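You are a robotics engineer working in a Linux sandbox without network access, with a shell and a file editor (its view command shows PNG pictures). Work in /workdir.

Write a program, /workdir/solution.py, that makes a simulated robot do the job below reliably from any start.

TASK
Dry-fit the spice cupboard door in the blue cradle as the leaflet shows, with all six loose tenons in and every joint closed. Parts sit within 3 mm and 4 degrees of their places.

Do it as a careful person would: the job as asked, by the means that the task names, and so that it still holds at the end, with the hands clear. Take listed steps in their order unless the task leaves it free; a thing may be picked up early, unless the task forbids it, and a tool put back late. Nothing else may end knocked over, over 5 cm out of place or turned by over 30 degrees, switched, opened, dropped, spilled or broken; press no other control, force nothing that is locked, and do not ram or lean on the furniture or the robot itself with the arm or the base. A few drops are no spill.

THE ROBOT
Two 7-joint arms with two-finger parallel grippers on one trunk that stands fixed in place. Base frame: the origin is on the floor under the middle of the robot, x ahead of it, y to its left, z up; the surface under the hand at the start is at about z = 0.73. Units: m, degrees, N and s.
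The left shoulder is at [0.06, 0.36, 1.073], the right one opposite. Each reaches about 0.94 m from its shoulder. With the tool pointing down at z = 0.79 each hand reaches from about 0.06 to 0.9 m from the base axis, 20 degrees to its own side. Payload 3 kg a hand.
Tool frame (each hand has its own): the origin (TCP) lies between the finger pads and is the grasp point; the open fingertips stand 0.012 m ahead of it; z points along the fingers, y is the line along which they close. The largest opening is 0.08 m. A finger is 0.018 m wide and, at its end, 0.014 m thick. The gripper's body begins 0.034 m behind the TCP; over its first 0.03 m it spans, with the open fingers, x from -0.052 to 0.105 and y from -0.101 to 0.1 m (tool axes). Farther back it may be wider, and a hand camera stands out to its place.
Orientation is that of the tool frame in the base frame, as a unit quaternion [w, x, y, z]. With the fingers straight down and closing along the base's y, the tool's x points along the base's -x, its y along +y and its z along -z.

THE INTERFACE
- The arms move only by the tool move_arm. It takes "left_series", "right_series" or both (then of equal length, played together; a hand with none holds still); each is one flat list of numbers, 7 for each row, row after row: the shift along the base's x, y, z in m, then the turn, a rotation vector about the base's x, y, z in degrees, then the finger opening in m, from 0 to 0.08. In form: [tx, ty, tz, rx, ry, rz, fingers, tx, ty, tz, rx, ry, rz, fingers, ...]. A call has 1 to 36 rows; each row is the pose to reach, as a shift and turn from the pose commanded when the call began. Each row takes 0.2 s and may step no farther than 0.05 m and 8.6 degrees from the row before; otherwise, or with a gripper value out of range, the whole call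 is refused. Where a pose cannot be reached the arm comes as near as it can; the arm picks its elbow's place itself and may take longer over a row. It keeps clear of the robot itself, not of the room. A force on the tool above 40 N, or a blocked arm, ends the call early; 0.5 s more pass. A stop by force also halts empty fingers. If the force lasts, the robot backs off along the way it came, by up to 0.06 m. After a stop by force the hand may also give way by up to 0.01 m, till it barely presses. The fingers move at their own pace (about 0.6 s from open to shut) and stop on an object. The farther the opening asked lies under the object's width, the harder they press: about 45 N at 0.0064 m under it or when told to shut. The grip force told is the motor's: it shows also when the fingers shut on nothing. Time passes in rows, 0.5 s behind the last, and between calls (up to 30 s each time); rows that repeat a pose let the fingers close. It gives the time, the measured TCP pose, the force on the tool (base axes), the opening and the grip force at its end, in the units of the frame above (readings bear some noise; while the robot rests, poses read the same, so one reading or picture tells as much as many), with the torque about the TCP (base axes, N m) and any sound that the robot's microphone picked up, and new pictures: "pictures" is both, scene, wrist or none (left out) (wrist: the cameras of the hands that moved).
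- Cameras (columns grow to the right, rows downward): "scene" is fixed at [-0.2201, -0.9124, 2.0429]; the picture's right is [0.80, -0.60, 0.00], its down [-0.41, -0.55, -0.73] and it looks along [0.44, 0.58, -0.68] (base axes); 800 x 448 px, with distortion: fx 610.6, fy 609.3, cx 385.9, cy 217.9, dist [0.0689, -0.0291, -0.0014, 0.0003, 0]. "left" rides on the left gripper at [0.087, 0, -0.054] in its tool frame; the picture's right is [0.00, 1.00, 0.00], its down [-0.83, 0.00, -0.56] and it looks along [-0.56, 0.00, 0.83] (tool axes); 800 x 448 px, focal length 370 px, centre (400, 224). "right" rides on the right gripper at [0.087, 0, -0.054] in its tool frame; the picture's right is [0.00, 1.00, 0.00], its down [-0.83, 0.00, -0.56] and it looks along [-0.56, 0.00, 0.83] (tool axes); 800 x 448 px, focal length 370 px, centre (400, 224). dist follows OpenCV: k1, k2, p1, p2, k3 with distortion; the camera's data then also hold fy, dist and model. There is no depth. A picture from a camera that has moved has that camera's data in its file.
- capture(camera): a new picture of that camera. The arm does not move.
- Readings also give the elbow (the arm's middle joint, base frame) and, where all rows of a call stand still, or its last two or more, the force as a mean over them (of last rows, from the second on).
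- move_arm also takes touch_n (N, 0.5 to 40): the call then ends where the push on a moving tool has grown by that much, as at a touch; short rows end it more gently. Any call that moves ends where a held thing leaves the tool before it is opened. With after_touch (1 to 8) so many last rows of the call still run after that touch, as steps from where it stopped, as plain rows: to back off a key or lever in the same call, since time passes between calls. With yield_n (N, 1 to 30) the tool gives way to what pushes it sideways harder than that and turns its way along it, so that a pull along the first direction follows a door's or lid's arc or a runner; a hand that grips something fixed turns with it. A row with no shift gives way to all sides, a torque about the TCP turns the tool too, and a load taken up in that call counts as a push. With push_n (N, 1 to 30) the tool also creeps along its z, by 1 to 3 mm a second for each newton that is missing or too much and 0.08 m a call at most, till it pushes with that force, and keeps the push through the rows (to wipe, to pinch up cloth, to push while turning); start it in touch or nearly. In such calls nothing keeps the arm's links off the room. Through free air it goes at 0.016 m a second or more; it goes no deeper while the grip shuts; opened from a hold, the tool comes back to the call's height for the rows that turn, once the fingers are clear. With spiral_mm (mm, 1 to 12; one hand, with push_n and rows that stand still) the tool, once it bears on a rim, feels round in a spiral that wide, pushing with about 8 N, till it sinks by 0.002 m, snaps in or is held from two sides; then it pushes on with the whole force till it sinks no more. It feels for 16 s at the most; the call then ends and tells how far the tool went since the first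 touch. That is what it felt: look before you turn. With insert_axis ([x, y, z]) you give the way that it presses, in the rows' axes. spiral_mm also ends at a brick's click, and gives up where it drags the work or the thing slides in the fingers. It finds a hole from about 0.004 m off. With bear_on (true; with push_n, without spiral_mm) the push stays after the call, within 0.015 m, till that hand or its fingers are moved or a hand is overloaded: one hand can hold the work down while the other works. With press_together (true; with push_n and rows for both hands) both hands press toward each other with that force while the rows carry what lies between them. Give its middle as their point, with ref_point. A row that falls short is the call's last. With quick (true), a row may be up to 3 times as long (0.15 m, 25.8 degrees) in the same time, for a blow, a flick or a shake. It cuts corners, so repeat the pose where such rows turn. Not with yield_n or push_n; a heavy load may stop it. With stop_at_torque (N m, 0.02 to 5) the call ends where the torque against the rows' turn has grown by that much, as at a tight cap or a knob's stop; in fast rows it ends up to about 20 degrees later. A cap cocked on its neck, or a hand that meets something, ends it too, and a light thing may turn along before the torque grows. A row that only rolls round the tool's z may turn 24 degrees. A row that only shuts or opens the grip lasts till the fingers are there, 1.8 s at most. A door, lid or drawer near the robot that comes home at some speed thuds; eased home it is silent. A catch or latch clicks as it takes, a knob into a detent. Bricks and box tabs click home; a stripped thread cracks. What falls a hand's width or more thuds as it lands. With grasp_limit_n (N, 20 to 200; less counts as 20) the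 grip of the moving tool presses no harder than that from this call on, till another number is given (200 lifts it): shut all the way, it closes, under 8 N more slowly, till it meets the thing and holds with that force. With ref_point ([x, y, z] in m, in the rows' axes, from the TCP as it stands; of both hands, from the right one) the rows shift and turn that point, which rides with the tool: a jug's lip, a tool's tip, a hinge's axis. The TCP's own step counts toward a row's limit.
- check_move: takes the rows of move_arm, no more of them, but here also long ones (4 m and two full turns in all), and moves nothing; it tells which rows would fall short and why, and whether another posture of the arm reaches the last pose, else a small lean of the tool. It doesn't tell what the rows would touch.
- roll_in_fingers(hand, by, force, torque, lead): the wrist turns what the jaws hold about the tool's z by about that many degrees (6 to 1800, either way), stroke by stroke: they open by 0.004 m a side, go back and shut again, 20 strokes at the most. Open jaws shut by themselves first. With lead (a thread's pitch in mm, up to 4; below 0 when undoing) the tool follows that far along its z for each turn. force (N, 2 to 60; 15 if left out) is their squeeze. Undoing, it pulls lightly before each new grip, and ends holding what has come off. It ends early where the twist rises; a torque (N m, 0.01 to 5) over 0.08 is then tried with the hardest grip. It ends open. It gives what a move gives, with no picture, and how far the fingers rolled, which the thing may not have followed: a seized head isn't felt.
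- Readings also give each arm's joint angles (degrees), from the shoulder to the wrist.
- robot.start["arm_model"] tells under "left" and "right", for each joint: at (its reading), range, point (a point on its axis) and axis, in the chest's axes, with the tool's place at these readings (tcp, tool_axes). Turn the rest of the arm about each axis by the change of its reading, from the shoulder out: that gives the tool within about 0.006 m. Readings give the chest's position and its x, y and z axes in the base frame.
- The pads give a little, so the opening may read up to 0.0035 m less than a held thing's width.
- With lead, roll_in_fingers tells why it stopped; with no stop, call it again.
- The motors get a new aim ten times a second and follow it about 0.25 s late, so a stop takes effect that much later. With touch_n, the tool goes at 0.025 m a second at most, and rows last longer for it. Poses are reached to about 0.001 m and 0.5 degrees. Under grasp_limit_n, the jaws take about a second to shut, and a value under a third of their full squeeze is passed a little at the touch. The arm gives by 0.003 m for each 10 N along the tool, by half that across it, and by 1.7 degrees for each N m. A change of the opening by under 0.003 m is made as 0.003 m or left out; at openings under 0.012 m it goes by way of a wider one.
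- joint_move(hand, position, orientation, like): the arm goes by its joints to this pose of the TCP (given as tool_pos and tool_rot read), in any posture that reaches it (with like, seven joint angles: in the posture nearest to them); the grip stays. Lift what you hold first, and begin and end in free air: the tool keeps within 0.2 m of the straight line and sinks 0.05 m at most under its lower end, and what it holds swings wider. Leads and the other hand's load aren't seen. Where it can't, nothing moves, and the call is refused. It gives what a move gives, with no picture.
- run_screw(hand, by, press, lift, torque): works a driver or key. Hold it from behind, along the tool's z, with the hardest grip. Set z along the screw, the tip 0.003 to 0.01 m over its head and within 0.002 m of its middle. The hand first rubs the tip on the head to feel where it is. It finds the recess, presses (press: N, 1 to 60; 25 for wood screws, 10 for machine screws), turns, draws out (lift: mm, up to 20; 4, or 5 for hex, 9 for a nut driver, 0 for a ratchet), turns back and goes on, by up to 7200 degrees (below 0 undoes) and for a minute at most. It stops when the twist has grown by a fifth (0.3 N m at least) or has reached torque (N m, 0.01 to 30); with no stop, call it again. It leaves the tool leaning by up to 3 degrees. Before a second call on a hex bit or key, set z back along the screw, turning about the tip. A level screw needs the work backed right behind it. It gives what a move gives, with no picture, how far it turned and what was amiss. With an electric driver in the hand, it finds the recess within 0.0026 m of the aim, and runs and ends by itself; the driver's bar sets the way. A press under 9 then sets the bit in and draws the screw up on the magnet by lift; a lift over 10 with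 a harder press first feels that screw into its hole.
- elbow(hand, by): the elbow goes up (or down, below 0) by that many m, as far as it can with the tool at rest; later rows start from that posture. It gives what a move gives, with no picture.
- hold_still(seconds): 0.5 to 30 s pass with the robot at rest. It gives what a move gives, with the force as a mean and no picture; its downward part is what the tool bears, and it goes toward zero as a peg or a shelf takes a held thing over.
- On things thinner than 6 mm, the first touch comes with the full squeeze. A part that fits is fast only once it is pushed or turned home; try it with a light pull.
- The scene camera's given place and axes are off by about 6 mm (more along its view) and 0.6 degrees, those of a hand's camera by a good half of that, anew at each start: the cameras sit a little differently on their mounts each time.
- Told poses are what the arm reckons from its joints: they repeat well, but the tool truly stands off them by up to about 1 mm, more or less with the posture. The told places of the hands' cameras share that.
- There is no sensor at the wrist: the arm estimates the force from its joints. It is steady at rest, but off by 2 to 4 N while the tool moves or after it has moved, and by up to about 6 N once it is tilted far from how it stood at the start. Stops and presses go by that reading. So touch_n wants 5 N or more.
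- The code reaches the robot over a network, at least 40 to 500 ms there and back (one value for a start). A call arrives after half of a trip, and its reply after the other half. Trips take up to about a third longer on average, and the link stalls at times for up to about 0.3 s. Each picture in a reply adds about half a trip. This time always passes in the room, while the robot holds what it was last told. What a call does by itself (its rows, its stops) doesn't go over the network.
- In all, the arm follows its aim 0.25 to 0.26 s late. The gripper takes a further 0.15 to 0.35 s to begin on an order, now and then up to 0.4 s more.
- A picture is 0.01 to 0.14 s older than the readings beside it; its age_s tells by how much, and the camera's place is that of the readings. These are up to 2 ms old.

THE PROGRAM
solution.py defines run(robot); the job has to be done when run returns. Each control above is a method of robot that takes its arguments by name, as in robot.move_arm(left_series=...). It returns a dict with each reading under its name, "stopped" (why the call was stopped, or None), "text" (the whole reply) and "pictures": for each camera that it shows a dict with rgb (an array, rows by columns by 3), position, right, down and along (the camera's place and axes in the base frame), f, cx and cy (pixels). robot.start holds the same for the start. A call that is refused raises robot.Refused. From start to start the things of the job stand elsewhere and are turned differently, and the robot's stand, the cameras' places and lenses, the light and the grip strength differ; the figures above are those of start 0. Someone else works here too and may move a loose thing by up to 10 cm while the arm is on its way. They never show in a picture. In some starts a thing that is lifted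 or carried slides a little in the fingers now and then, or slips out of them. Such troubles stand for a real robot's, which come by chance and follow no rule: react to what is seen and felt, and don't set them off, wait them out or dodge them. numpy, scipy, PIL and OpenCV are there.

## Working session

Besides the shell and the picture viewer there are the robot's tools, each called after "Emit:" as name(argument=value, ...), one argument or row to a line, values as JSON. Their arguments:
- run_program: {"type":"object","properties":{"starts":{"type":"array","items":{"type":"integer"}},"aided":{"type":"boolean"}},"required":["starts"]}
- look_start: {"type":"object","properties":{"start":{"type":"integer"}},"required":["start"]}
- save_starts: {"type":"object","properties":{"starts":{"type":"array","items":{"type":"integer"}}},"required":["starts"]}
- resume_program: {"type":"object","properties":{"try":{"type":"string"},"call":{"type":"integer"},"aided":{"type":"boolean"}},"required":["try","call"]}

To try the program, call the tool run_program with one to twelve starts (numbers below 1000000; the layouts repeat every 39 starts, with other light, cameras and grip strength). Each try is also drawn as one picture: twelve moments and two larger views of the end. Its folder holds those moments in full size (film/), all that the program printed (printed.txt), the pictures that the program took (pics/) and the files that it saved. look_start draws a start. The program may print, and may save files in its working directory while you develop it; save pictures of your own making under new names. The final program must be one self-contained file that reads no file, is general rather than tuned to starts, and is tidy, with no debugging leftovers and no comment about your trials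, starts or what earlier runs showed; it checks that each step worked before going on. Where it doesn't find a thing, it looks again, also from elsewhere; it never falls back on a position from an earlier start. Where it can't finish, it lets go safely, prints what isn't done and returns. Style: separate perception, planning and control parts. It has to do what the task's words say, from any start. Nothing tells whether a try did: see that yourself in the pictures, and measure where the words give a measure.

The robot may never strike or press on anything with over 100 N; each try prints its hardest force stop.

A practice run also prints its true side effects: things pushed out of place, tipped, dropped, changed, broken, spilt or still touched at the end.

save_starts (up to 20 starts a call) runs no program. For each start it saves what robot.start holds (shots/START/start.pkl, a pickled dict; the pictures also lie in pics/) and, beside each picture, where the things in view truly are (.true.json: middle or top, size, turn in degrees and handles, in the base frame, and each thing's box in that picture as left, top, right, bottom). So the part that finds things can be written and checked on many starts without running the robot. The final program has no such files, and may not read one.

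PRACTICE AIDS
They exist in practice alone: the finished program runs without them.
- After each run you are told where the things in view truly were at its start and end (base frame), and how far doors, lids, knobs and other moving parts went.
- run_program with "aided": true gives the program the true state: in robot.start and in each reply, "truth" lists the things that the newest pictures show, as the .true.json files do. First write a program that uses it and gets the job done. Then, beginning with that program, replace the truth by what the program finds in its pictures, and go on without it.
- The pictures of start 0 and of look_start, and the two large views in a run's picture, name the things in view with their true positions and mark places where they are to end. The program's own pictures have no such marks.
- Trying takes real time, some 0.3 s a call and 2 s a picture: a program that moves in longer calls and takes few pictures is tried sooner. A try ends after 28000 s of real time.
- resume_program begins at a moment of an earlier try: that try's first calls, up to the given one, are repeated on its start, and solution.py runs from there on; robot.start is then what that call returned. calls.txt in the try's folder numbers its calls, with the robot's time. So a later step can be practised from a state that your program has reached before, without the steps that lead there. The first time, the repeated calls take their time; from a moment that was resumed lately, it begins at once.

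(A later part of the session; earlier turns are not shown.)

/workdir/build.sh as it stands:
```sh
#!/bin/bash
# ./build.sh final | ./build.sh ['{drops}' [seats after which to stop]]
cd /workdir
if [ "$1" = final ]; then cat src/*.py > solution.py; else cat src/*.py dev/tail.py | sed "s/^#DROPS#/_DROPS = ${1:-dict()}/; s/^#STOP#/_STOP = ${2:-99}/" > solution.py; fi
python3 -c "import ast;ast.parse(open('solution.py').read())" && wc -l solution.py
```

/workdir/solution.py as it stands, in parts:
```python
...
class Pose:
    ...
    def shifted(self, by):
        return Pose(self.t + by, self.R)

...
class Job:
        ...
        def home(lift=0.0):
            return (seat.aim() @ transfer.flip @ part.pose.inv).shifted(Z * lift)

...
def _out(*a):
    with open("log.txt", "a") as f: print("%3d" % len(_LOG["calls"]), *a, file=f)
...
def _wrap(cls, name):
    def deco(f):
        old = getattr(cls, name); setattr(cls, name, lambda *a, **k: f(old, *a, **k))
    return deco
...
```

```bash
cd /workdir; cat src/f_arm.py; sed -n 1,161p src/b_kit.py
```

```text
# =============================================================================
# Control
# =============================================================================

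class Mishap(Exception):
    """Something went otherwise than planned; the step is looked at and tried anew."""


class OutOfReach(Mishap):
    """A hand stays short of its goal although nothing holds it back."""


class Impasse(Exception):
    """The job can't be finished."""


SOFTEST, STIFFEST = 1260, 3300
"""Newtons per metre that the aim lies under a tool which bears on something; it depends on the arm's posture."""
SPLAY = 0.22
"""How far such a tool is driven away from the shoulder, for each length that it gives way upward."""
PARKING_POSTURE = [-26.0, -46.0, 0.0, 152.0, 0.0, 74.0, -71.0]
"""Joint angles, with the elbow up, for the parking pose of either arm."""


def eased(strides):
    """Fractions of a way that is so many full strides long, with short steps at both ends."""
    count = int(np.ceil(strides)) + (2 if strides > 0.4 else 0)
    ramp = np.minimum(np.arange(count), np.arange(count)[::-1]) if count else np.zeros(1)
    steps = np.minimum((ramp + 1) / 3, 1)
    return np.cumsum(steps) / steps.sum()


class Arm:
    """Moves one arm to poses in the kit frame.

    `aim` is the pose last commanded, in the base frame; `frame` maps kit poses to such poses.
    """

    def __init__(self, robot, hand):
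        self.robot, self.hand = robot, hand
        self.reading = robot.start
        self.reach = Reach(robot.start, hand)
        self.calibration = Calibration(self.told.inv @ camera_pose(robot.start["pictures"][hand]))
        self.aim, self.frame = self.told, self.calibration.kit
        self.opening, self.least_gap = FULLY_OPEN, -np.inf
        self.parked = False

    @property
    def told(self):
        w, *xyz = self.reading[self.hand + "_tool_rot"]
        return Pose(self.reading[self.hand + "_tool_pos"], Rotation.from_quat([*xyz, w]).as_matrix())

    @property
    def tool(self):
        return self.frame.inv @ self.told

    @property
    def gap(self):
        return self.reading[self.hand + "_finger_gap"]

    @property
    def force(self):
        return np.array(self.reading[self.hand + "_contact_force"])

    @property
    def is_twisted(self):
        return abs(self.reading[self.hand + "_joint angles"][2]) > 40

    def play(self, poses, **options):
        """Command a row for each of these base-frame poses."""
        self.parked = False
        for first in range(0, len(poses), 24):
            rows = poses[first:first + 24]
            series = [float(value) for pose in rows
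                      for value in (*(pose.t - self.aim.t), *rotvec_of(pose.R @ self.aim.R.T) / DEG, self.opening)]
            try:
                self.reading = self.robot.move_arm(**{self.hand + "_series": series}, **options)
            except self.robot.Refused as refusal:
                raise Mishap(f"the {self.hand} arm refused a move: {refusal}") from refusal
            self.aim = self.told if self.reading["stopped"] else rows[-1]
            if self.reading["stopped"]:
                raise Mishap(f"the {self.hand} arm was stopped: {self.reading['stopped']}")
            if self.gap < self.least_gap:
                raise Mishap(f"the {self.hand} hand has lost what it held")

    def rows(self, goals, stride):
        """Rows that lead by way of these poses, easing in and out of each."""
        corners, rows = [self.aim] + [self.frame @ goal for goal in goals], []
        for start, end in zip(corners, corners[1:]):
            turned = np.abs(self.reach.angles(end) - self.reach.angles(start)).sum()
            strides = max(np.linalg.norm(end.t - start.t) / stride, turned / 7)
            if strides > 0.05 or end is corners[-1]:
                rows += self.reach.line(start, end, eased(strides))
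        return rows

    def move(self, *goals, stride=0.02):
        """Go through free air by way of these poses, and make sure that the last is reached."""
        for _ in range(2):
            self.play(self.rows(goals, stride))
            error = self.aim.step_to(self.told)
            if np.all(np.abs(error) < spread(2, 1.5)):
                self.aim = self.aim.nudged(0.3 * error)
                return
            self.aim, goals = self.told, goals[-1:]
            if np.linalg.norm(self.force) > 9:
                raise Mishap(f"the {self.hand} hand has met something")
        raise OutOfReach(f"the {self.hand} hand doesn't get to its place")

    def push(self, pose, *levels, contact=-np.inf):
        """Aim at these heights above a pose, one after the other, whether or not the tool can follow.

        `contact` is the height at which it is expected to bear on something. Returns the height at which it ends.
        """
        goal, rows = self.frame @ pose, []
        inward = unit((self.reach.shoulder - goal.t) * (1, 1, 0))
        at = (self.frame.inv @ self.aim).t[2] - pose.t[2]
        for level in levels:
            count = int(np.ceil(abs(level - at) / (0.005 if level < at else 0.012))) or 1
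            rows += [goal.shifted(Z * height + inward * SPLAY * max(contact - height, 0))
                     for height in np.linspace(at, level, count + 1)[1:]]
            at = level
        self.play(rows)
        return self.tool.t[2] - pose.t[2]

    def bear_down(self, pose, force, enough=-0.004):
        """Lower the tool to a pose and on, till it presses with a force or is low enough; then ease off.

        The aim is set against any sideways drift. Returns the tool's height above the pose.
        """
        idle, level, height, drift = self.force[2], -0.003, 0.001, np.zeros(3)
        for _ in range(10):
            height = self.push(pose.shifted(-drift), level, contact=height)
            drift = np.clip(drift + 0.6 * (self.tool.t - pose.t) * (1, 1, 0), -2 * MM, 2 * MM)
            missing = force - max(self.force[2] - idle, (height - level) * SOFTEST)
            if missing < 3 or height < enough:
                break
            level -= missing / STIFFEST
        with suppress(Mishap):  # a stop by force eases off as well
            self.push(pose, height - 0.5 * MM, contact=height)
        return height

    def grip(self, opening):
        self.opening, self.least_gap = opening, -np.inf
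        self.play([self.aim])

    def hold(self, width):
        """Shut the fingers and tell whether a thing of that width is between them; if so, watch that it stays."""
        self.grip(0)
        held = self.gap > width - 0.004
        self.least_gap = width - 0.004 if held else -np.inf
        return held

    def look(self):
        self.play([self.aim], pictures="wrist")
        return View(self.reading["pictures"][self.hand], self.hand, self.told, self.gap, self.calibration)

    def back_off(self):
        """Let go of whatever is between the fingers, and draw back."""
        self.grip(max(self.opening, min(self.gap + 0.012, FULLY_OPEN)))
        if self.tool.t[2] < 0.33:
            with suppress(OutOfReach):
                self.move(self.tool @ Pose(-Z * 0.06))

    def put_down(self):
        """Go straight down till the load touches something, and leave it there."""
        with suppress(Mishap):
            self.play(self.rows([self.tool.shifted(-Z * self.tool.t[2])], 0.02), touch_n=7)
        self.back_off()

    def park(self):
        if not self.parked:
            self.frame = self.calibration.kit
            with suppress(OutOfReach):
                self.move(self.tool.shifted(Z * max(0.3 - self.tool.t[2], 0)),
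                          self.frame.inv @ parking_pose(self.hand), stride=0.048)
            self.untwist()
            self.parked = True

    def untwist(self):
        """Take up the usual posture at the parking pose; steep hand poses leave the elbow swung aside."""
        pose = parking_pose(self.hand)
        *xyz, w = Rotation.from_matrix(pose.R).as_quat().tolist()
        with suppress(self.robot.Refused):
            self.reading = self.robot.joint_move(hand=self.hand, position=pose.t.tolist(), orientation=[w, *xyz],
                                                 like=PARKING_POSTURE)
            self.aim = self.told

SIZES = {kind: np.array(size) * MM for kind, size in {
    "bottom stile": (330, 20, 45), "top stile": (330, 20, 45),
    "end rail": (48, 20, 125), "twin rail": (48, 20, 125),
    "tenon": (22, 8, 40), "panel": (104, 6, 138)}.items()}
RAILS = ("end rail", "twin rail")
FAMILIES = (("bottom stile",), ("top stile",), ("panel",), RAILS, ("tenon",))
"""The kinds of parts, largest first; those that differ only in their grooves go together."""
GRIP_DEPTHS = {kind: 16.3 * MM if kind == "tenon" else 26 * MM for kind in SIZES}
JOINTS = (141, 0, -141)
MORTISE_LENGTH, MORTISE_WIDTH, GROOVE_WIDTH, GROOVE_DEPTH = 23, 8.5, 7, 8
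BOARD_X, BOARD_Y, BOARD_THICKNESS = (-250, 130), (-460, 460), 9
TENON_POCKETS = list(itertools.product((-180, -125), (-245, -292, -339)))
PANEL_SLOTS = [(-10, -290), (50, -290)]
STILE_NOTCHES = {"bottom stile": -190, "top stile": -120}
RACK_FLOOR = 4
TABLE_HEIGHT = 0.73
LEAFLET_LEAN = Pose(R=turn(Y, 28))


def inset(points):
    """How far points lie inside the board's outline."""
    low, high = np.array([BOARD_X, BOARD_Y]).T * MM
    return np.minimum(points[..., :2] - low, high - points[..., :2]).min(-1)


def kit_shape():
    """The board with the cradle and the racks that are fixed on it."""
    kit = Shape().block((-50, 50), (-185, 185), (0, 12), 1)
    for end in (-1, 1):
        for side in (-1, 1):
            cheek = [(12, side * 10.7), (31, side * 10.7), (36, side * 13.4), (36, side * 24), (12, side * 32)]
            kit.prism(cheek, 1, (end * 80, end * 130)).solid((side * 10.7, side * 25), (end * 80, end * 130), (12, 33))
        stop = [(end * y, z) for y, z in ((166, 12), (166, 31), (170, 36), (182, 36), (182, 12))]
        kit.prism(stop, 0, (-20, 20)).solid((-20, 20), (end * 166, end * 182), (12, 33))
        teeth = ((-215, -201), (-179, -131), (-109, -95))
        comb = [corner for near, far in teeth
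                for corner in ((RACK_FLOOR, near), (18, near), (18, far), (RACK_FLOOR, far))]
        kit.prism([(0, -215), *comb[1:-1], (0, -95)], 1, (end * 98, end * 122))
        for xs, top in [((-215, -95), RACK_FLOOR)] + [(xs, 18) for xs in teeth]:
            kit.solid(xs, (end * 98, end * 122), (0, top))
    kit.block((-170, 10), (230, 310), (0, 32))
    for x in (-15, -80, -145):
        kit.mouth(x, 270, 22.4, 50.4, 32)
    kit.block((-28, 68), (-358, -222), (0, 28))
    for x, y in PANEL_SLOTS:
        kit.mouth(x, y, 8.4, 107, 28)
    kit.block((-200, -105), (-364, -220), (0, 19))
    for x, y in TENON_POCKETS:
        kit.mouth(x, y, 10.4, 24.4, 19)
    kit.mouth(np.mean(BOARD_X), 0, np.ptp(BOARD_X), np.ptp(BOARD_Y), 0.01)
    return kit.solid(BOARD_X, BOARD_Y, (-BOARD_THICKNESS, 0))


def stile_shape(groove_face):
    """A stile with its groove and mortises on top (1) or underneath (-1)."""
    top, floor = 22.5 * groove_face, (22.5 - GROOVE_DEPTH) * groove_face
    long, wide, groove = MORTISE_LENGTH / 2, MORTISE_WIDTH / 2, GROOVE_WIDTH / 2
    stile = Shape().prism([(-165, -10), (165, -10), (165, 10), (-165, 10)], 2, (-22.5, 22.5))
    stile.solid((-165, 165), (-10, 10), (-top, floor))
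    for side in (-1, 1):
        stile.solid((-165, 165), (side * groove, side * 10), (floor, top))
        stile.solid((side * (JOINTS[0] + long), side * 165), (-10, 10), (floor, top))
        stile.line((side * (JOINTS[0] + long), -wide), (side * (JOINTS[0] + long), wide), top)
        for joint in JOINTS:
            stile.line((joint - long, side * wide), (joint + long, side * wide), top)
        for x in (long, JOINTS[0] - long):
            stile.line((side * x, -groove), (side * x, groove), floor)
        for end in (-1, 1):
            stile.line((end * long, side * groove), (end * (JOINTS[0] - long), side * groove), top)
    return stile


def rail_shape(grooved):
    """A rail with a mortise in each end and a groove in the edges listed (1 for +x, -1 for -x)."""
    rail, outline, groove, floor = Shape(), [], GROOVE_WIDTH / 2, 24 - GROOVE_DEPTH
    for side in (1, -1):
        notch = [(24, -groove), (floor, -groove), (floor, groove), (24, groove)] if side in grooved else []
        outline += [(side * x, side * y) for x, y in [(24, -10), *notch, (24, 10)]]
        rail.solid((-24, 24), (side * groove, side * 10), (-62.5, 62.5))
        rail.mouth(0, 0, MORTISE_LENGTH, MORTISE_WIDTH, side * 62.5)
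    rail.solid((-floor if -1 in grooved else -24, floor), (-10, 10), (-62.5, 62.5))
    return rail.prism(outline, 2, (-62.5, 62.5))


def hand_shape(closed, opened):
    """The hand with a margin around it, its fingers anywhere between two openings."""
    hand = Shape().solid((-24, 24), (-106, 106), (-54, -29)).solid((-35, 35), (-106, 106), (-110, -48))
    hand.solid((64, 114), (-18, 18), (-110, -49)).solid((-60, 64), (-22, 22), (-110, -47))
    hand.solid((-55, 55), (-55, 55), (-170, -100))
    inner, outer = closed / MM / 2 + 1, opened / MM / 2
    for side in (-1, 1):
        hand.solid((-10, 10), (side * inner, side * (outer + 17)), (-10, 13))
        hand.solid((-13, 13), (side * inner, side * (outer + 31)), (-34, -8))
    return hand


def finger_shape(gap):
    """Generous solids around both fingers, in the tool frame."""
    shape, half = Shape(), gap / MM / 2
    for side in (-1, 1):
        shape.solid((-10.5, 10.5), (side * (half + 0.8), side * (half + 17)), (-10, 14))
        shape.solid((-13, 13), (side * (half + 5), side * (half + 32)), (-40, -4))
    return shape


def fingertip_shape():
    """The lines that a hand camera sees on its own fully open fingers, in the tool frame."""
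    lines = [((41.5, 8.1), (52, 8.1)), ((41, -6.9), (49, -6.9)), ((49.1, 8.1), (49.1, -6.9)), ((53.9, 4), (54, -8))]
    fingertips = Shape()
    for side, line in itertools.product((-1, 1), lines):
        fingertips.edge(*[(9.45, side * y, z) for y, z in line], X, X)
    return fingertips


SHAPES = {
    "kit": kit_shape(), "fingertips": fingertip_shape(),
    "table": Shape().solid((-600, 600), (-800, 800), (-50, -BOARD_THICKNESS)),
    "leaflet": Shape().solid((0, 100), (-290, 290), (0, 305)), "label": Shape().solid((-246, -223), (317, 445), (0, 2)),
    "bottom stile": stile_shape(1), "top stile": stile_shape(-1),
    "end rail": rail_shape((1,)), "twin rail": rail_shape((1, -1)),
    "tenon": Shape().block((-11, 11), (-4, 4), (-20, 20), 2.2),
    "panel": Shape().block((-52, 52), (-3, 3), (-69, 69), 2)}
HALF_TURNS = [Pose(R=np.diag(signs)) for signs in ((1, 1, 1), (-1, -1, 1), (1, -1, -1), (-1, 1, -1))]
SYMMETRIES = {kind: HALF_TURNS[:2] if "stile" in kind else HALF_TURNS[::2] if kind == "end rail" else HALF_TURNS
              for kind in SIZES}
"""The half turns that leave a part looking as it did."""


def family_of(kind):
    return first(family for family in FAMILIES if kind in family)


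def bounds(kind):
    return np.array([[-SIZES[kind] / 2, SIZES[kind] / 2]])


def bulk(kind, pose):
    """The room that a part takes at a pose."""
    return Boxes((pose, bounds(kind)))


def corners(kind):
    return np.array(list(itertools.product(*bounds(kind)[0].T)))


def mismatch(pose, other, kind, symmetries):
    """How far the corners of a part lie apart between two poses, but for these symmetries."""
    points = corners(kind)
    return min(np.linalg.norm((pose @ half_turn)(points) - other(points), axis=1).max() for half_turn in symmetries)


def standing(kind, x, y, floor, yaw=90.0):
    """The pose of a part that stands on a floor; millimetres."""
    return upright(x * MM, y * MM, floor * MM + SIZES[kind][2] / 2, yaw)


RACK_PLACES = ([("tenon", standing("tenon", x, y, RACK_FLOOR)) for x, y in TENON_POCKETS]
               + [("panel", standing("panel", x, y, RACK_FLOOR)) for x, y in PANEL_SLOTS]
               + [(kind, standing(kind, x, 0, RACK_FLOOR)) for kind, x in STILE_NOTCHES.items()])
RACK_DEPTHS = {"tenon": 15 * MM, "panel": 24 * MM, "bottom stile": 14 * MM, "top stile": 14 * MM}
```

```bash
cd /workdir; ./build.sh '{}' 4; python3 dev/mkresume.py 035_start297 68; grep -n "===" runs/035_start297/log.txt | head -8 | cut -c1-150; cat >> solution.py <<'EOF'
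_JAMS = [0]
@_wrap(Job, "lower")
def _(old, job, arm, seat, home):
    if seat.kind == "tenon" and seat in job.seats and seat.pose.t[2] < 0.1 and _JAMS[0] < 2 and not getattr(seat, "_tested", False):
        seat._tested = True; _JAMS[0] += 1
        lag, seat.lag = seat.lag, 0.95
        _out("NOTE forced jam")
        try: return old(job, arm, seat, home.shifted(Y * (0.0022 if _JAMS[0] == 1 else -0.0022)))
        finally: seat.lag = lag
    return old(job, arm, seat, home)
EOF
sed -n 1,140p src/e_plan.py
```

```text
2786 solution.py
4: 30 === bottom stile at [-190.3   -0.    26.9] -> bottom stile [ 0.   0.  34.5] by left tool [-90.   -0.   -0.1] grasp [0.  0.  8.5] open 42/20/20 c
24: 52 === twin rail at [111.1 115.1  62.9] -> a free spot [-40.  360.   62.5] by left tool [-41.5  -0.    0.1] grasp [ 0.   0.  48.5] open 42/20/20 c
40: 70 === tenon at [-125. -245.   24.] -> lower left tenon [  0. 141.  56.] by right tool [ 90. -10.   0.] grasp [ 0.   0.  17.1] open 30/8/8 cost 0.


# =============================================================================
# Planning
# =============================================================================

HANDS = {"left": 1, "right": -1}
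OTHER = {"left": "right", "right": "left"}
HOVER = 0.025
FULLY_OPEN = 0.08
DRAG_DEPTH, RUN_UP = 3.5 * MM, 6 * MM
"""How far under a part's top the fingertips are aimed to drag it, and how far behind it they begin to push."""
CAMERA_MOUNT, CAMERA_SLANT = np.array([0.087, 0, -0.054]), 34
DOWN = np.diag([-1.0, 1.0, -1.0])
FROM_ABOVE = [(distance, slant, CAMERA_SLANT) for distance in (0.29, 0.35, 0.41) for slant in (25, 12)]
CLOSE_UP = [(distance, 48, 48) for distance in (0.15, 0.19, 0.24, 0.3)]
"""The camera's distance, slant and gaze for looking at a spot, the best first."""


def tool_pose(position, yaw=0.0, pitch=0.0, roll=0.0):
    """A tool pose; with all angles zero the fingers point down and close along y."""
    return Pose(position, turn(Z, yaw) @ turn(Y, pitch) @ turn(X, roll) @ DOWN)


def looking_at(target, distance, azimuth, slant, gaze=CAMERA_SLANT):
    """The tool pose from which the hand camera sees a target, toward `azimuth` and `slant` off the vertical.

    The camera's own axis is `gaze` off the vertical.
    """
    tool = tool_pose((0, 0, 0), azimuth, CAMERA_SLANT - gaze)
    eye = target - distance * (turn(Z, azimuth) @ turn(Y, -slant) @ -Z)
    return tool.shifted(eye - tool(CAMERA_MOUNT))


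def parking_pose(hand):
    """Where a hand waits while the other works, in the base frame."""
    return tool_pose((0.34, 0.5 * HANDS[hand], 1.12), -45 * HANDS[hand])


class Reach:
    """A simple model of how far one arm can stretch and twist, in the base frame."""

    def __init__(self, start, hand):
        model = start["arm_model"][hand]
        points, tcp = np.array(model["point"]), np.array(model["tcp"])
        self.hand, self.side = hand, HANDS[hand]
        self.shoulder = points[0] + start["chest position"]
        self.upper_arm = np.linalg.norm(points[3] - points[0])
        self.forearm = np.linalg.norm(points[4] - points[3])
        self.hand_length = abs((tcp - points[4]) @ model["axis"][6])
        self.wrist_offset = np.linalg.norm(np.cross(tcp - points[4], model["axis"][6]))
        self.twist_middle, self.twist_span = np.mean(model["range"][6]), np.ptp(model["range"][6]) / 2

    def strain(self, positions, axes):
        """A cost for each of several tool poses; infinite for those out of reach."""
        x, z = axes[..., 0], axes[..., 2]
        hub = positions - self.hand_length * z - self.shoulder
        forearm = hub
        for _ in range(2):
            outward = unit(forearm - (forearm * z).sum(-1, keepdims=True) * z)
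            wrist = hub - self.wrist_offset * outward
            span, ahead = np.linalg.norm(wrist, axis=-1, keepdims=True), unit(wrist)
            along = (self.upper_arm ** 2 - self.forearm ** 2 + span ** 2) / (2 * span)
            rise = np.sqrt(np.maximum(self.upper_arm ** 2 - along ** 2, 0))
            forearm = wrist - along * ahead - rise * unit(Z - ahead[..., 2:] * ahead)
        spare = self.upper_arm + self.forearm - span[..., 0]
        twist = self.side * np.arctan2((np.cross(outward, x) * z).sum(-1), -(outward * x).sum(-1)) / DEG
        twist_spare = self.twist_span - np.abs((twist - self.twist_middle + 180) % 360 - 180)
        other = parking_pose(OTHER[self.hand]).t
        possible = ((spare > 0.014) & (span[..., 0] > 0.24) & (twist_spare > 15)
                    & ((unit(forearm) * z).sum(-1) < np.cos(27 * DEG))
                    & (np.linalg.norm((hub + self.shoulder - other)[..., :2], axis=-1) > 0.28))
        return np.where(possible, np.maximum(0.05 - spare, 0) * 60 + np.maximum(60 - twist_spare, 0) / 30, np.inf)

    def angles(self, pose):
        """A tool pose's yaw, wound as the last joint has it, and its swing from the vertical about x and y."""
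        swing = unit(np.cross(pose.R[:, 2], Z)) * (180 - pose.lean)
        yaw = Pose(R=rotation(-swing * DEG) @ pose.R @ DOWN).yaw
        dx, dy, _ = pose.t - self.hand_length * pose.R[:, 2] - self.shoulder
        middle = np.arctan2(dy, dx) / DEG + self.side * self.twist_middle
        return np.array([(yaw - middle + 180) % 360 - 180 + middle, *swing[:2]])

    def line(self, start, end, fractions):
        """Tool poses at these fractions of the way from one pose to another."""
        a, b = np.r_[self.angles(start), start.t], np.r_[self.angles(end), end.t]
        return [Pose(position, rotation((x * DEG, y * DEG, 0)) @ turn(Z, yaw) @ DOWN)
                for yaw, x, y, *position in a + np.outer(fractions, b - a)]


WRIST = Shape().solid((-145, 62), (-120, 120), (-290, -158))
"""The arm behind the hand, which reaches back to the robot however the hand is turned."""


def hands_at(poses, closed, opened):
    """The hand and the wrist at each of some tool poses in the kit frame."""
    boxes, groups = hand_shape(closed, opened).boxes, []
    for pose in poses:
        along = pose.R[:, 2]
        sideways = unit(np.cross(along, X + 0.01 * Z))
        groups += [(pose, boxes), (Pose(pose.t, np.array([np.cross(sideways, along), sideways, along]).T), WRIST.boxes)]
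    return Boxes(*groups)


SCREWDRIVERS = Shape().solid((165, 240), (-380, -160), (-10, 225))
ROAMING = 0.1
"""How far someone may have moved a part that stands free."""


def obstacles(scene, parts, roaming=0.0):
    widening = np.array([[-1, -1, 0], [1, 1, 0]]) * roaming
    return Boxes(*[(Pose(), shape.boxes) for shape in (SHAPES["table"], SHAPES["kit"], SCREWDRIVERS)],
                 (scene.leaflet.pose, scene.leaflet.shape.boxes),
                 *[(part.pose, bounds(part.kind) + widening * (part.play is STANDING)) for part in parts])


class Grasp:
    """A way to hold a part: `pose` is the tool's in the part's frame, and `top` the face that it comes from.

    With an `approach` of its own the hand comes in askew, to keep off something beside the
    part, which then turns square as the fingers shut; `span` is the room that it takes between them.
    """

    def __init__(self, kind, pose, top, cost, approach=None):
        closing = np.abs(pose.R[:, 1]) > 0.5
        self.kind, self.pose, self.top, self.cost, self.approach = kind, pose, top, cost, approach or pose
        self.width = SIZES[kind][closing][0]
        across, square, deep = np.abs(self.approach.R[closing][0])
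        self.span = (self.width + 2 * abs(self.approach.t[closing][0]) + 0.02 * across + 0.024 * deep) / square
        self.release = self.width + 0.012
        self.openings = np.minimum(self.span + (0.022, 0.014, 0.008), FULLY_OPEN)
        self.play = spread(np.where(closing, 0.4, np.where(top, 0.5, 0.8)), np.where(closing, 1, 0.3))

    def hand(self, part_pose, opening):
        return hands_at([part_pose @ self.pose], self.width, opening)

    @property
    def fits(self):
        """Whether only the pads touch the part."""
        hands = Boxes((self.pose, hand_shape(self.width, self.width).boxes),
                      (self.approach, hand_shape(self.span, self.span).boxes))
```

Emit:
resume_program(
  try="035_start297",
  call=68,
  aided=true,
)

```text
start 297: the program ran to its end; ended at 508 s after 175 calls; force stops 0; side effects: none; picture: runs/037_start297/film.png
truly, at the start (base frame, m): grooved stile middle [0.445, -0.04, 0.765], turned -90.0 degrees; grooved stile middle [0.515, -0.04, 0.765], turned -90.0 degrees; end rail middle [0.693, 0.247, 0.801], turned 57.0 degrees; twin groove rail middle [0.746, 0.075, 0.801], turned -41.0 degrees; end rail middle [0.41, 0.208, 0.801], turned -128.0 degrees; painted door panel middle [0.622, -0.33, 0.812], turned -90.0 degrees; painted door panel middle [0.682, -0.33, 0.812], turned -90.0 degrees; loose tenon middle [0.455, -0.285, 0.763], turned -90.0 degrees; loose tenon middle [0.455, -0.332, 0.763], turned -90.0 degrees; loose tenon middle [0.455, -0.379, 0.763], turned -90.0 degrees; loose tenon middle [0.51, -0.285, 0.763], turned -90.0 degrees; loose tenon middle [0.51, -0.332, 0.763], turned -90.0 degrees; loose tenon middle [0.51, -0.379, 0.763], turned -90.0 degrees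; door cradle middle [0.635, -0.04, 0.757], turned -90.0 degrees; door kit board middle [0.575, -0.04, 0.75], turned -90.0 degrees; door leaflet middle [0.895, 0.089, 0.863], turned -90.0 degrees
truly, at the end (base frame, m): grooved stile middle [0.635, -0.039, 0.773], turned -90.0 degrees; grooved stile middle [0.515, -0.04, 0.765], turned -90.0 degrees; end rail middle [0.693, 0.247, 0.801], turned 57.0 degrees; twin groove rail middle [0.594, 0.32, 0.801], turned -90.0 degrees; end rail middle [0.41, 0.208, 0.801], turned -128.0 degrees; painted door panel middle [0.622, -0.33, 0.812], turned -90.0 degrees; painted door panel middle [0.682, -0.33, 0.812], turned -90.0 degrees; loose tenon middle [0.635, -0.039, 0.795], turned -90.0 degrees; loose tenon middle [0.455, -0.332, 0.763], turned -90.0 degrees; loose tenon middle [0.455, -0.379, 0.763], turned -90.0 degrees; loose tenon middle [0.635, 0.102, 0.795], turned -90.0 degrees; loose tenon middle [0.635, -0.18, 0.795], turned 90.0 degrees; loose tenon middle [0.51, -0.379, 0.763], turned -90.0 degrees
truly, parts that move: way bar (green end pushed in: it drives in; red: o slides from -5 (shut) to 5 (open) mm: 5 at the start, 5 to 5 on the way, 5 at the end
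Trying anew: the tenon has jammed, and may have swung in the fingers.
Trying anew: the tenon has jammed, and may have swung in the fingers.
Not done: enough for this test; the left rail isn't fitted; the middle rail isn't fitted; the right rail isn't fitted; the left panel isn't fitted; the right panel isn't fitted; the upper left tenon isn't fitted; the upper middle tenon isn't fitted; the upper right tenon isn't fitted; the top stile isn't fitted.
```

```bash
cd /workdir; grep -E "===|NOTE|MISHAP|push|PRESSED|SQUARE|search" runs/037_start297/log.txt | cut -c1-190
```

```text
  2 === tenon at [-125. -245.   24.] -> lower left tenon [  0. 141.  56.] by right tool [ 90. -10.   0.] grasp [ 0.   0.  17.1] open 30/8/8 cost 0.4  clock 175.4 real 119
 12 NOTE forced jam
 13    push 14.5 -> 20.0 off [ 0.8 -0.5] F[-1.3, -2.9, 11.1] at [ -0.4 143.5]
 14    push 2.0 -> 19.5 off [ 2.3 -0.1] F[-7.4, -7.1, 29.4] at [ -0.4 143.5]
 15    push 18.5 -> 18.1 off [-0.1 -0.3] F[0.5, 0.2, 1.8] at [ -0.4 143.5]
 15 MISHAP the tenon has jammed, and may have swung in the fingers
 15 NOTE recover tenon held [('r', array([ -0., 143.,  91.]), 7.2)] clock 200.1
 22    push -3.0 -> 0.3 off [-0.6  0. ] F[-2.0, 1.1, 7.4] at [ 80.  120.4]
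 23    push -0.2 -> 0.3 off [-0.6  0.1] F[-1.0, 1.1, 2.7] at [ 80.  120.4]
 39 search 6 views 6s [('tenon', [79.0, 120.0, 20.0], -90, 0, ' err[ 0.9 -0.7  0.3] yaw-0 tilt0')] missing []
 42 === tenon at [ 78.9 120.3  20.3] -> lower middle tenon [ 0.  0. 56.] by left tool [-90.3   0.    0. ] grasp [ 0.   0.  15.7] open 30/8/8 cost 1.2  clock 261.3 real 209
 53 NOTE forced jam
 54    push 14.5 -> 19.8 off [ 0.8 -0.3] F[-4.4, 1.1, 11.0] at [-0.4 -1.9]
 55    push 2.0 -> 19.3 off [ 2.1 -0.3] F[-8.3, 6.4, 33.7] at [-0.4 -1.9]
 56    push 18.3 -> 19.0 off [ 0.5 -0.1] F[-2.9, -2.5, 1.8] at [-0.4 -1.9]
 56 MISHAP the tenon has jammed, and may have swung in the fingers
 56 NOTE recover tenon held [('l', array([ 0., -2., 91.]), 7.2)] clock 287.2
 63    push -3.0 -> 0.1 off [-0.6 -0.2] F[-1.8, -1.5, 7.1] at [79.9  0.5]
 64    push -0.4 -> 0.1 off [-0.6 -0.3] F[-0.8, -1.5, 3.1] at [79.9  0.5]
 82 search 7 views 6s [('tenon', [79.0, 1.0, 20.0], 90, 0, ' err[ 0.1 -0.3  0.3] yaw+0 tilt0')] missing []
 84 === tenon at [79.1  0.7 20.3] -> lower left tenon [  0. 141.  56.] by right tool [ 90.3 -10.    0. ] grasp [ 0.   0.  17.1] open 30/8/8 cost 0.8  clock 347.1 real 295
 96    push 14.5 -> 14.5 off [-0.3  0.1] F[0.2, 0.6, 2.5] at [ -0.2 141.8]
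 97    push 2.0 -> 5.6 off [0.3 0.8] F[-0.4, -1.1, 8.1] at [ -0.2 141.8]
 98    push 4.6 -> 5.6 off [0.1 0.6] F[2.0, 1.3, 3.8] at [ -0.2 141.8]
102    push -3.0 -> 2.0 off [ 0.2 -0.3] F[-0.1, 1.0, 11.7] at [ -0.3 148.5]
103    push -9.3 -> -0.4 off [-0.4 -0. ] F[0.1, 1.6, 16.2] at [ -0.4 148.7]
104    push -14.2 -> -0.6 off [0. 0.] F[-1.1, 0.7, 25.0] at [ -0.1 148.6]
105    push -16.5 -> -0.7 off [0.1 0.1] F[-0.7, 1.5, 27.3] at [ -0.2 148.6]
106    push -18.1 -> -0.7 off [0.2 0.1] F[-0.9, 1.3, 29.0] at [ -0.3 148.5]
107    push -19.2 -> -0.7 off [0.6 0.2] F[-1.5, 0.6, 30.6] at [ -0.4 148.5]
108    push -1.2 -> -0.2 off [ 0.2 -0. ] F[-0.3, 0.2, 5.4] at [ -0.3 148.5]
109 PRESSED lower left tenon proud -0.7
116 SQUARE lower left tenon 2 views 64/0.94 ['r154', 'r155']
116 === tenon at [-180.3 -244.7   24. ] -> lower middle tenon [ 0.  0. 56.] by right tool [90.1 10.  -0.2] grasp [ 0.   0.  17.1] open 30/8/8 cost 0.4  clock 400.4 real 353
126    push 14.5 -> 14.7 off [0.5 0.1] F[0.5, -0.2, 1.2] at [-0.4  0.6]
127    push 2.0 -> 5.7 off [0.9 0.5] F[-1.2, -1.1, 8.7] at [-0.4  0.6]
128    push 4.7 -> 5.7 off [0.5 0.3] F[1.9, 1.3, 3.9] at [-0.4  0.6]
132    push -3.0 -> 2.2 off [0.3 0.8] F[0.3, 0.9, 10.1] at [-0.3 -6.2]
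133    push -9.6 -> -0.5 off [-0.3  0.5] F[0.6, 0.2, 16.0] at [-0.5 -6.7]
134    push -14.5 -> -0.8 off [0.7 0.3] F[-1.5, -3.1, 26.4] at [-0.2 -6.7]
135    push -16.2 -> -0.9 off [1.2 0.3] F[-1.4, -2.4, 28.2] at [-0.7 -6.6]
136    push -17.3 -> -0.9 off [1.2 0.3] F[0.7, -2.4, 29.4] at [-1.2 -6.6]
137    push -1.4 -> -0.3 off [0.7 0. ] F[-1.3, -1.1, 4.0] at [-0.3 -6.2]
138 PRESSED lower middle tenon proud -0.9
144 SQUARE lower middle tenon 2 views 67/0.93 ['r154', 'r154']
144 === tenon at [-125.  -291.9   24. ] -> lower right tenon [   0. -141.   56.] by right tool [89.6 10.1  0.2] grasp [ 0.   0.  17.1] open 30/8/8 cost 1.6  clock 448.8 real 408
155    push 14.5 -> 14.2 off [-0.2  0.1] F[0.5, 1.3, 2.0] at [  -0.3 -139.8]
156    push 2.0 -> 5.0 off [0.2 0.7] F[-1.1, 0.9, 9.2] at [  -0.3 -139.8]
157    push 4.0 -> 5.0 off [0.  0.5] F[1.8, 2.2, 5.4] at [  -0.3 -139.8]
161    push -3.0 -> 2.0 off [0.8 0. ] F[0.7, 0.0, 11.0] at [  -0.3 -133.1]
162    push -9.9 -> -0.6 off [0.5 0. ] F[0.7, 1.8, 17.5] at [  -0.7 -133.1]
163    push -14.9 -> -0.8 off [1. 0.] F[-0.5, 1.9, 27.0] at [  -0.7 -133.2]
164    push -17.0 -> -0.9 off [1.3 0. ] F[-0.8, 1.9, 30.2] at [  -1.  -133.2]
165    push -18.1 -> -0.9 off [ 1.4 -0. ] F[0.4, 3.0, 31.9] at [  -1.3 -133.2]
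166    push -1.4 -> -0.2 off [ 0.1 -0.3] F[0.3, 0.9, 4.3] at [  -0.3 -133.1]
167 PRESSED lower right tenon proud -0.9
173 SQUARE lower right tenon 2 views 54/0.93 ['r155', 'r244']
173 NOTE impasse enough for this test
```

```bash
cd /workdir; ./build.sh final; cp solution.py dev/solution_038.py; mkdir -p dev/src_v7; cp src/*.py dev/src_v7/; grep -n "open(\|pickle\|_LOG\|truth" solution.py; python3 -c "
for s in range(308,345): print(s, s%39, end=' | ')"
```

```text
2608 solution.py
1782:        return (self.righting(part, seats, loose) or self.lay_open(part, seats, loose, low_grasps(part))
1783:                or self.lay_open(part, seats, loose, askew_grasps(part)) or self.sliding(part))
1847:    def lay_open(self, part, seats, loose, grasps):
308 35 | 309 36 | 310 37 | 311 38 | 312 0 | 313 1 | 314 2 | 315 3 | 316 4 | 317 5 | 318 6 | 319 7 | 320 8 | 321 9 | 322 10 | 323 11 | 324 12 | 325 13 | 326 14 | 327 15 | 328 16 | 329 17 | 330 18 | 331 19 | 332 20 | 333 21 | 334 22 | 335 23 | 336 24 | 337 25 | 338 26 | 339 27 | 340 28 | 341 29 | 342 30 | 343 31 | 344 32 | 
```

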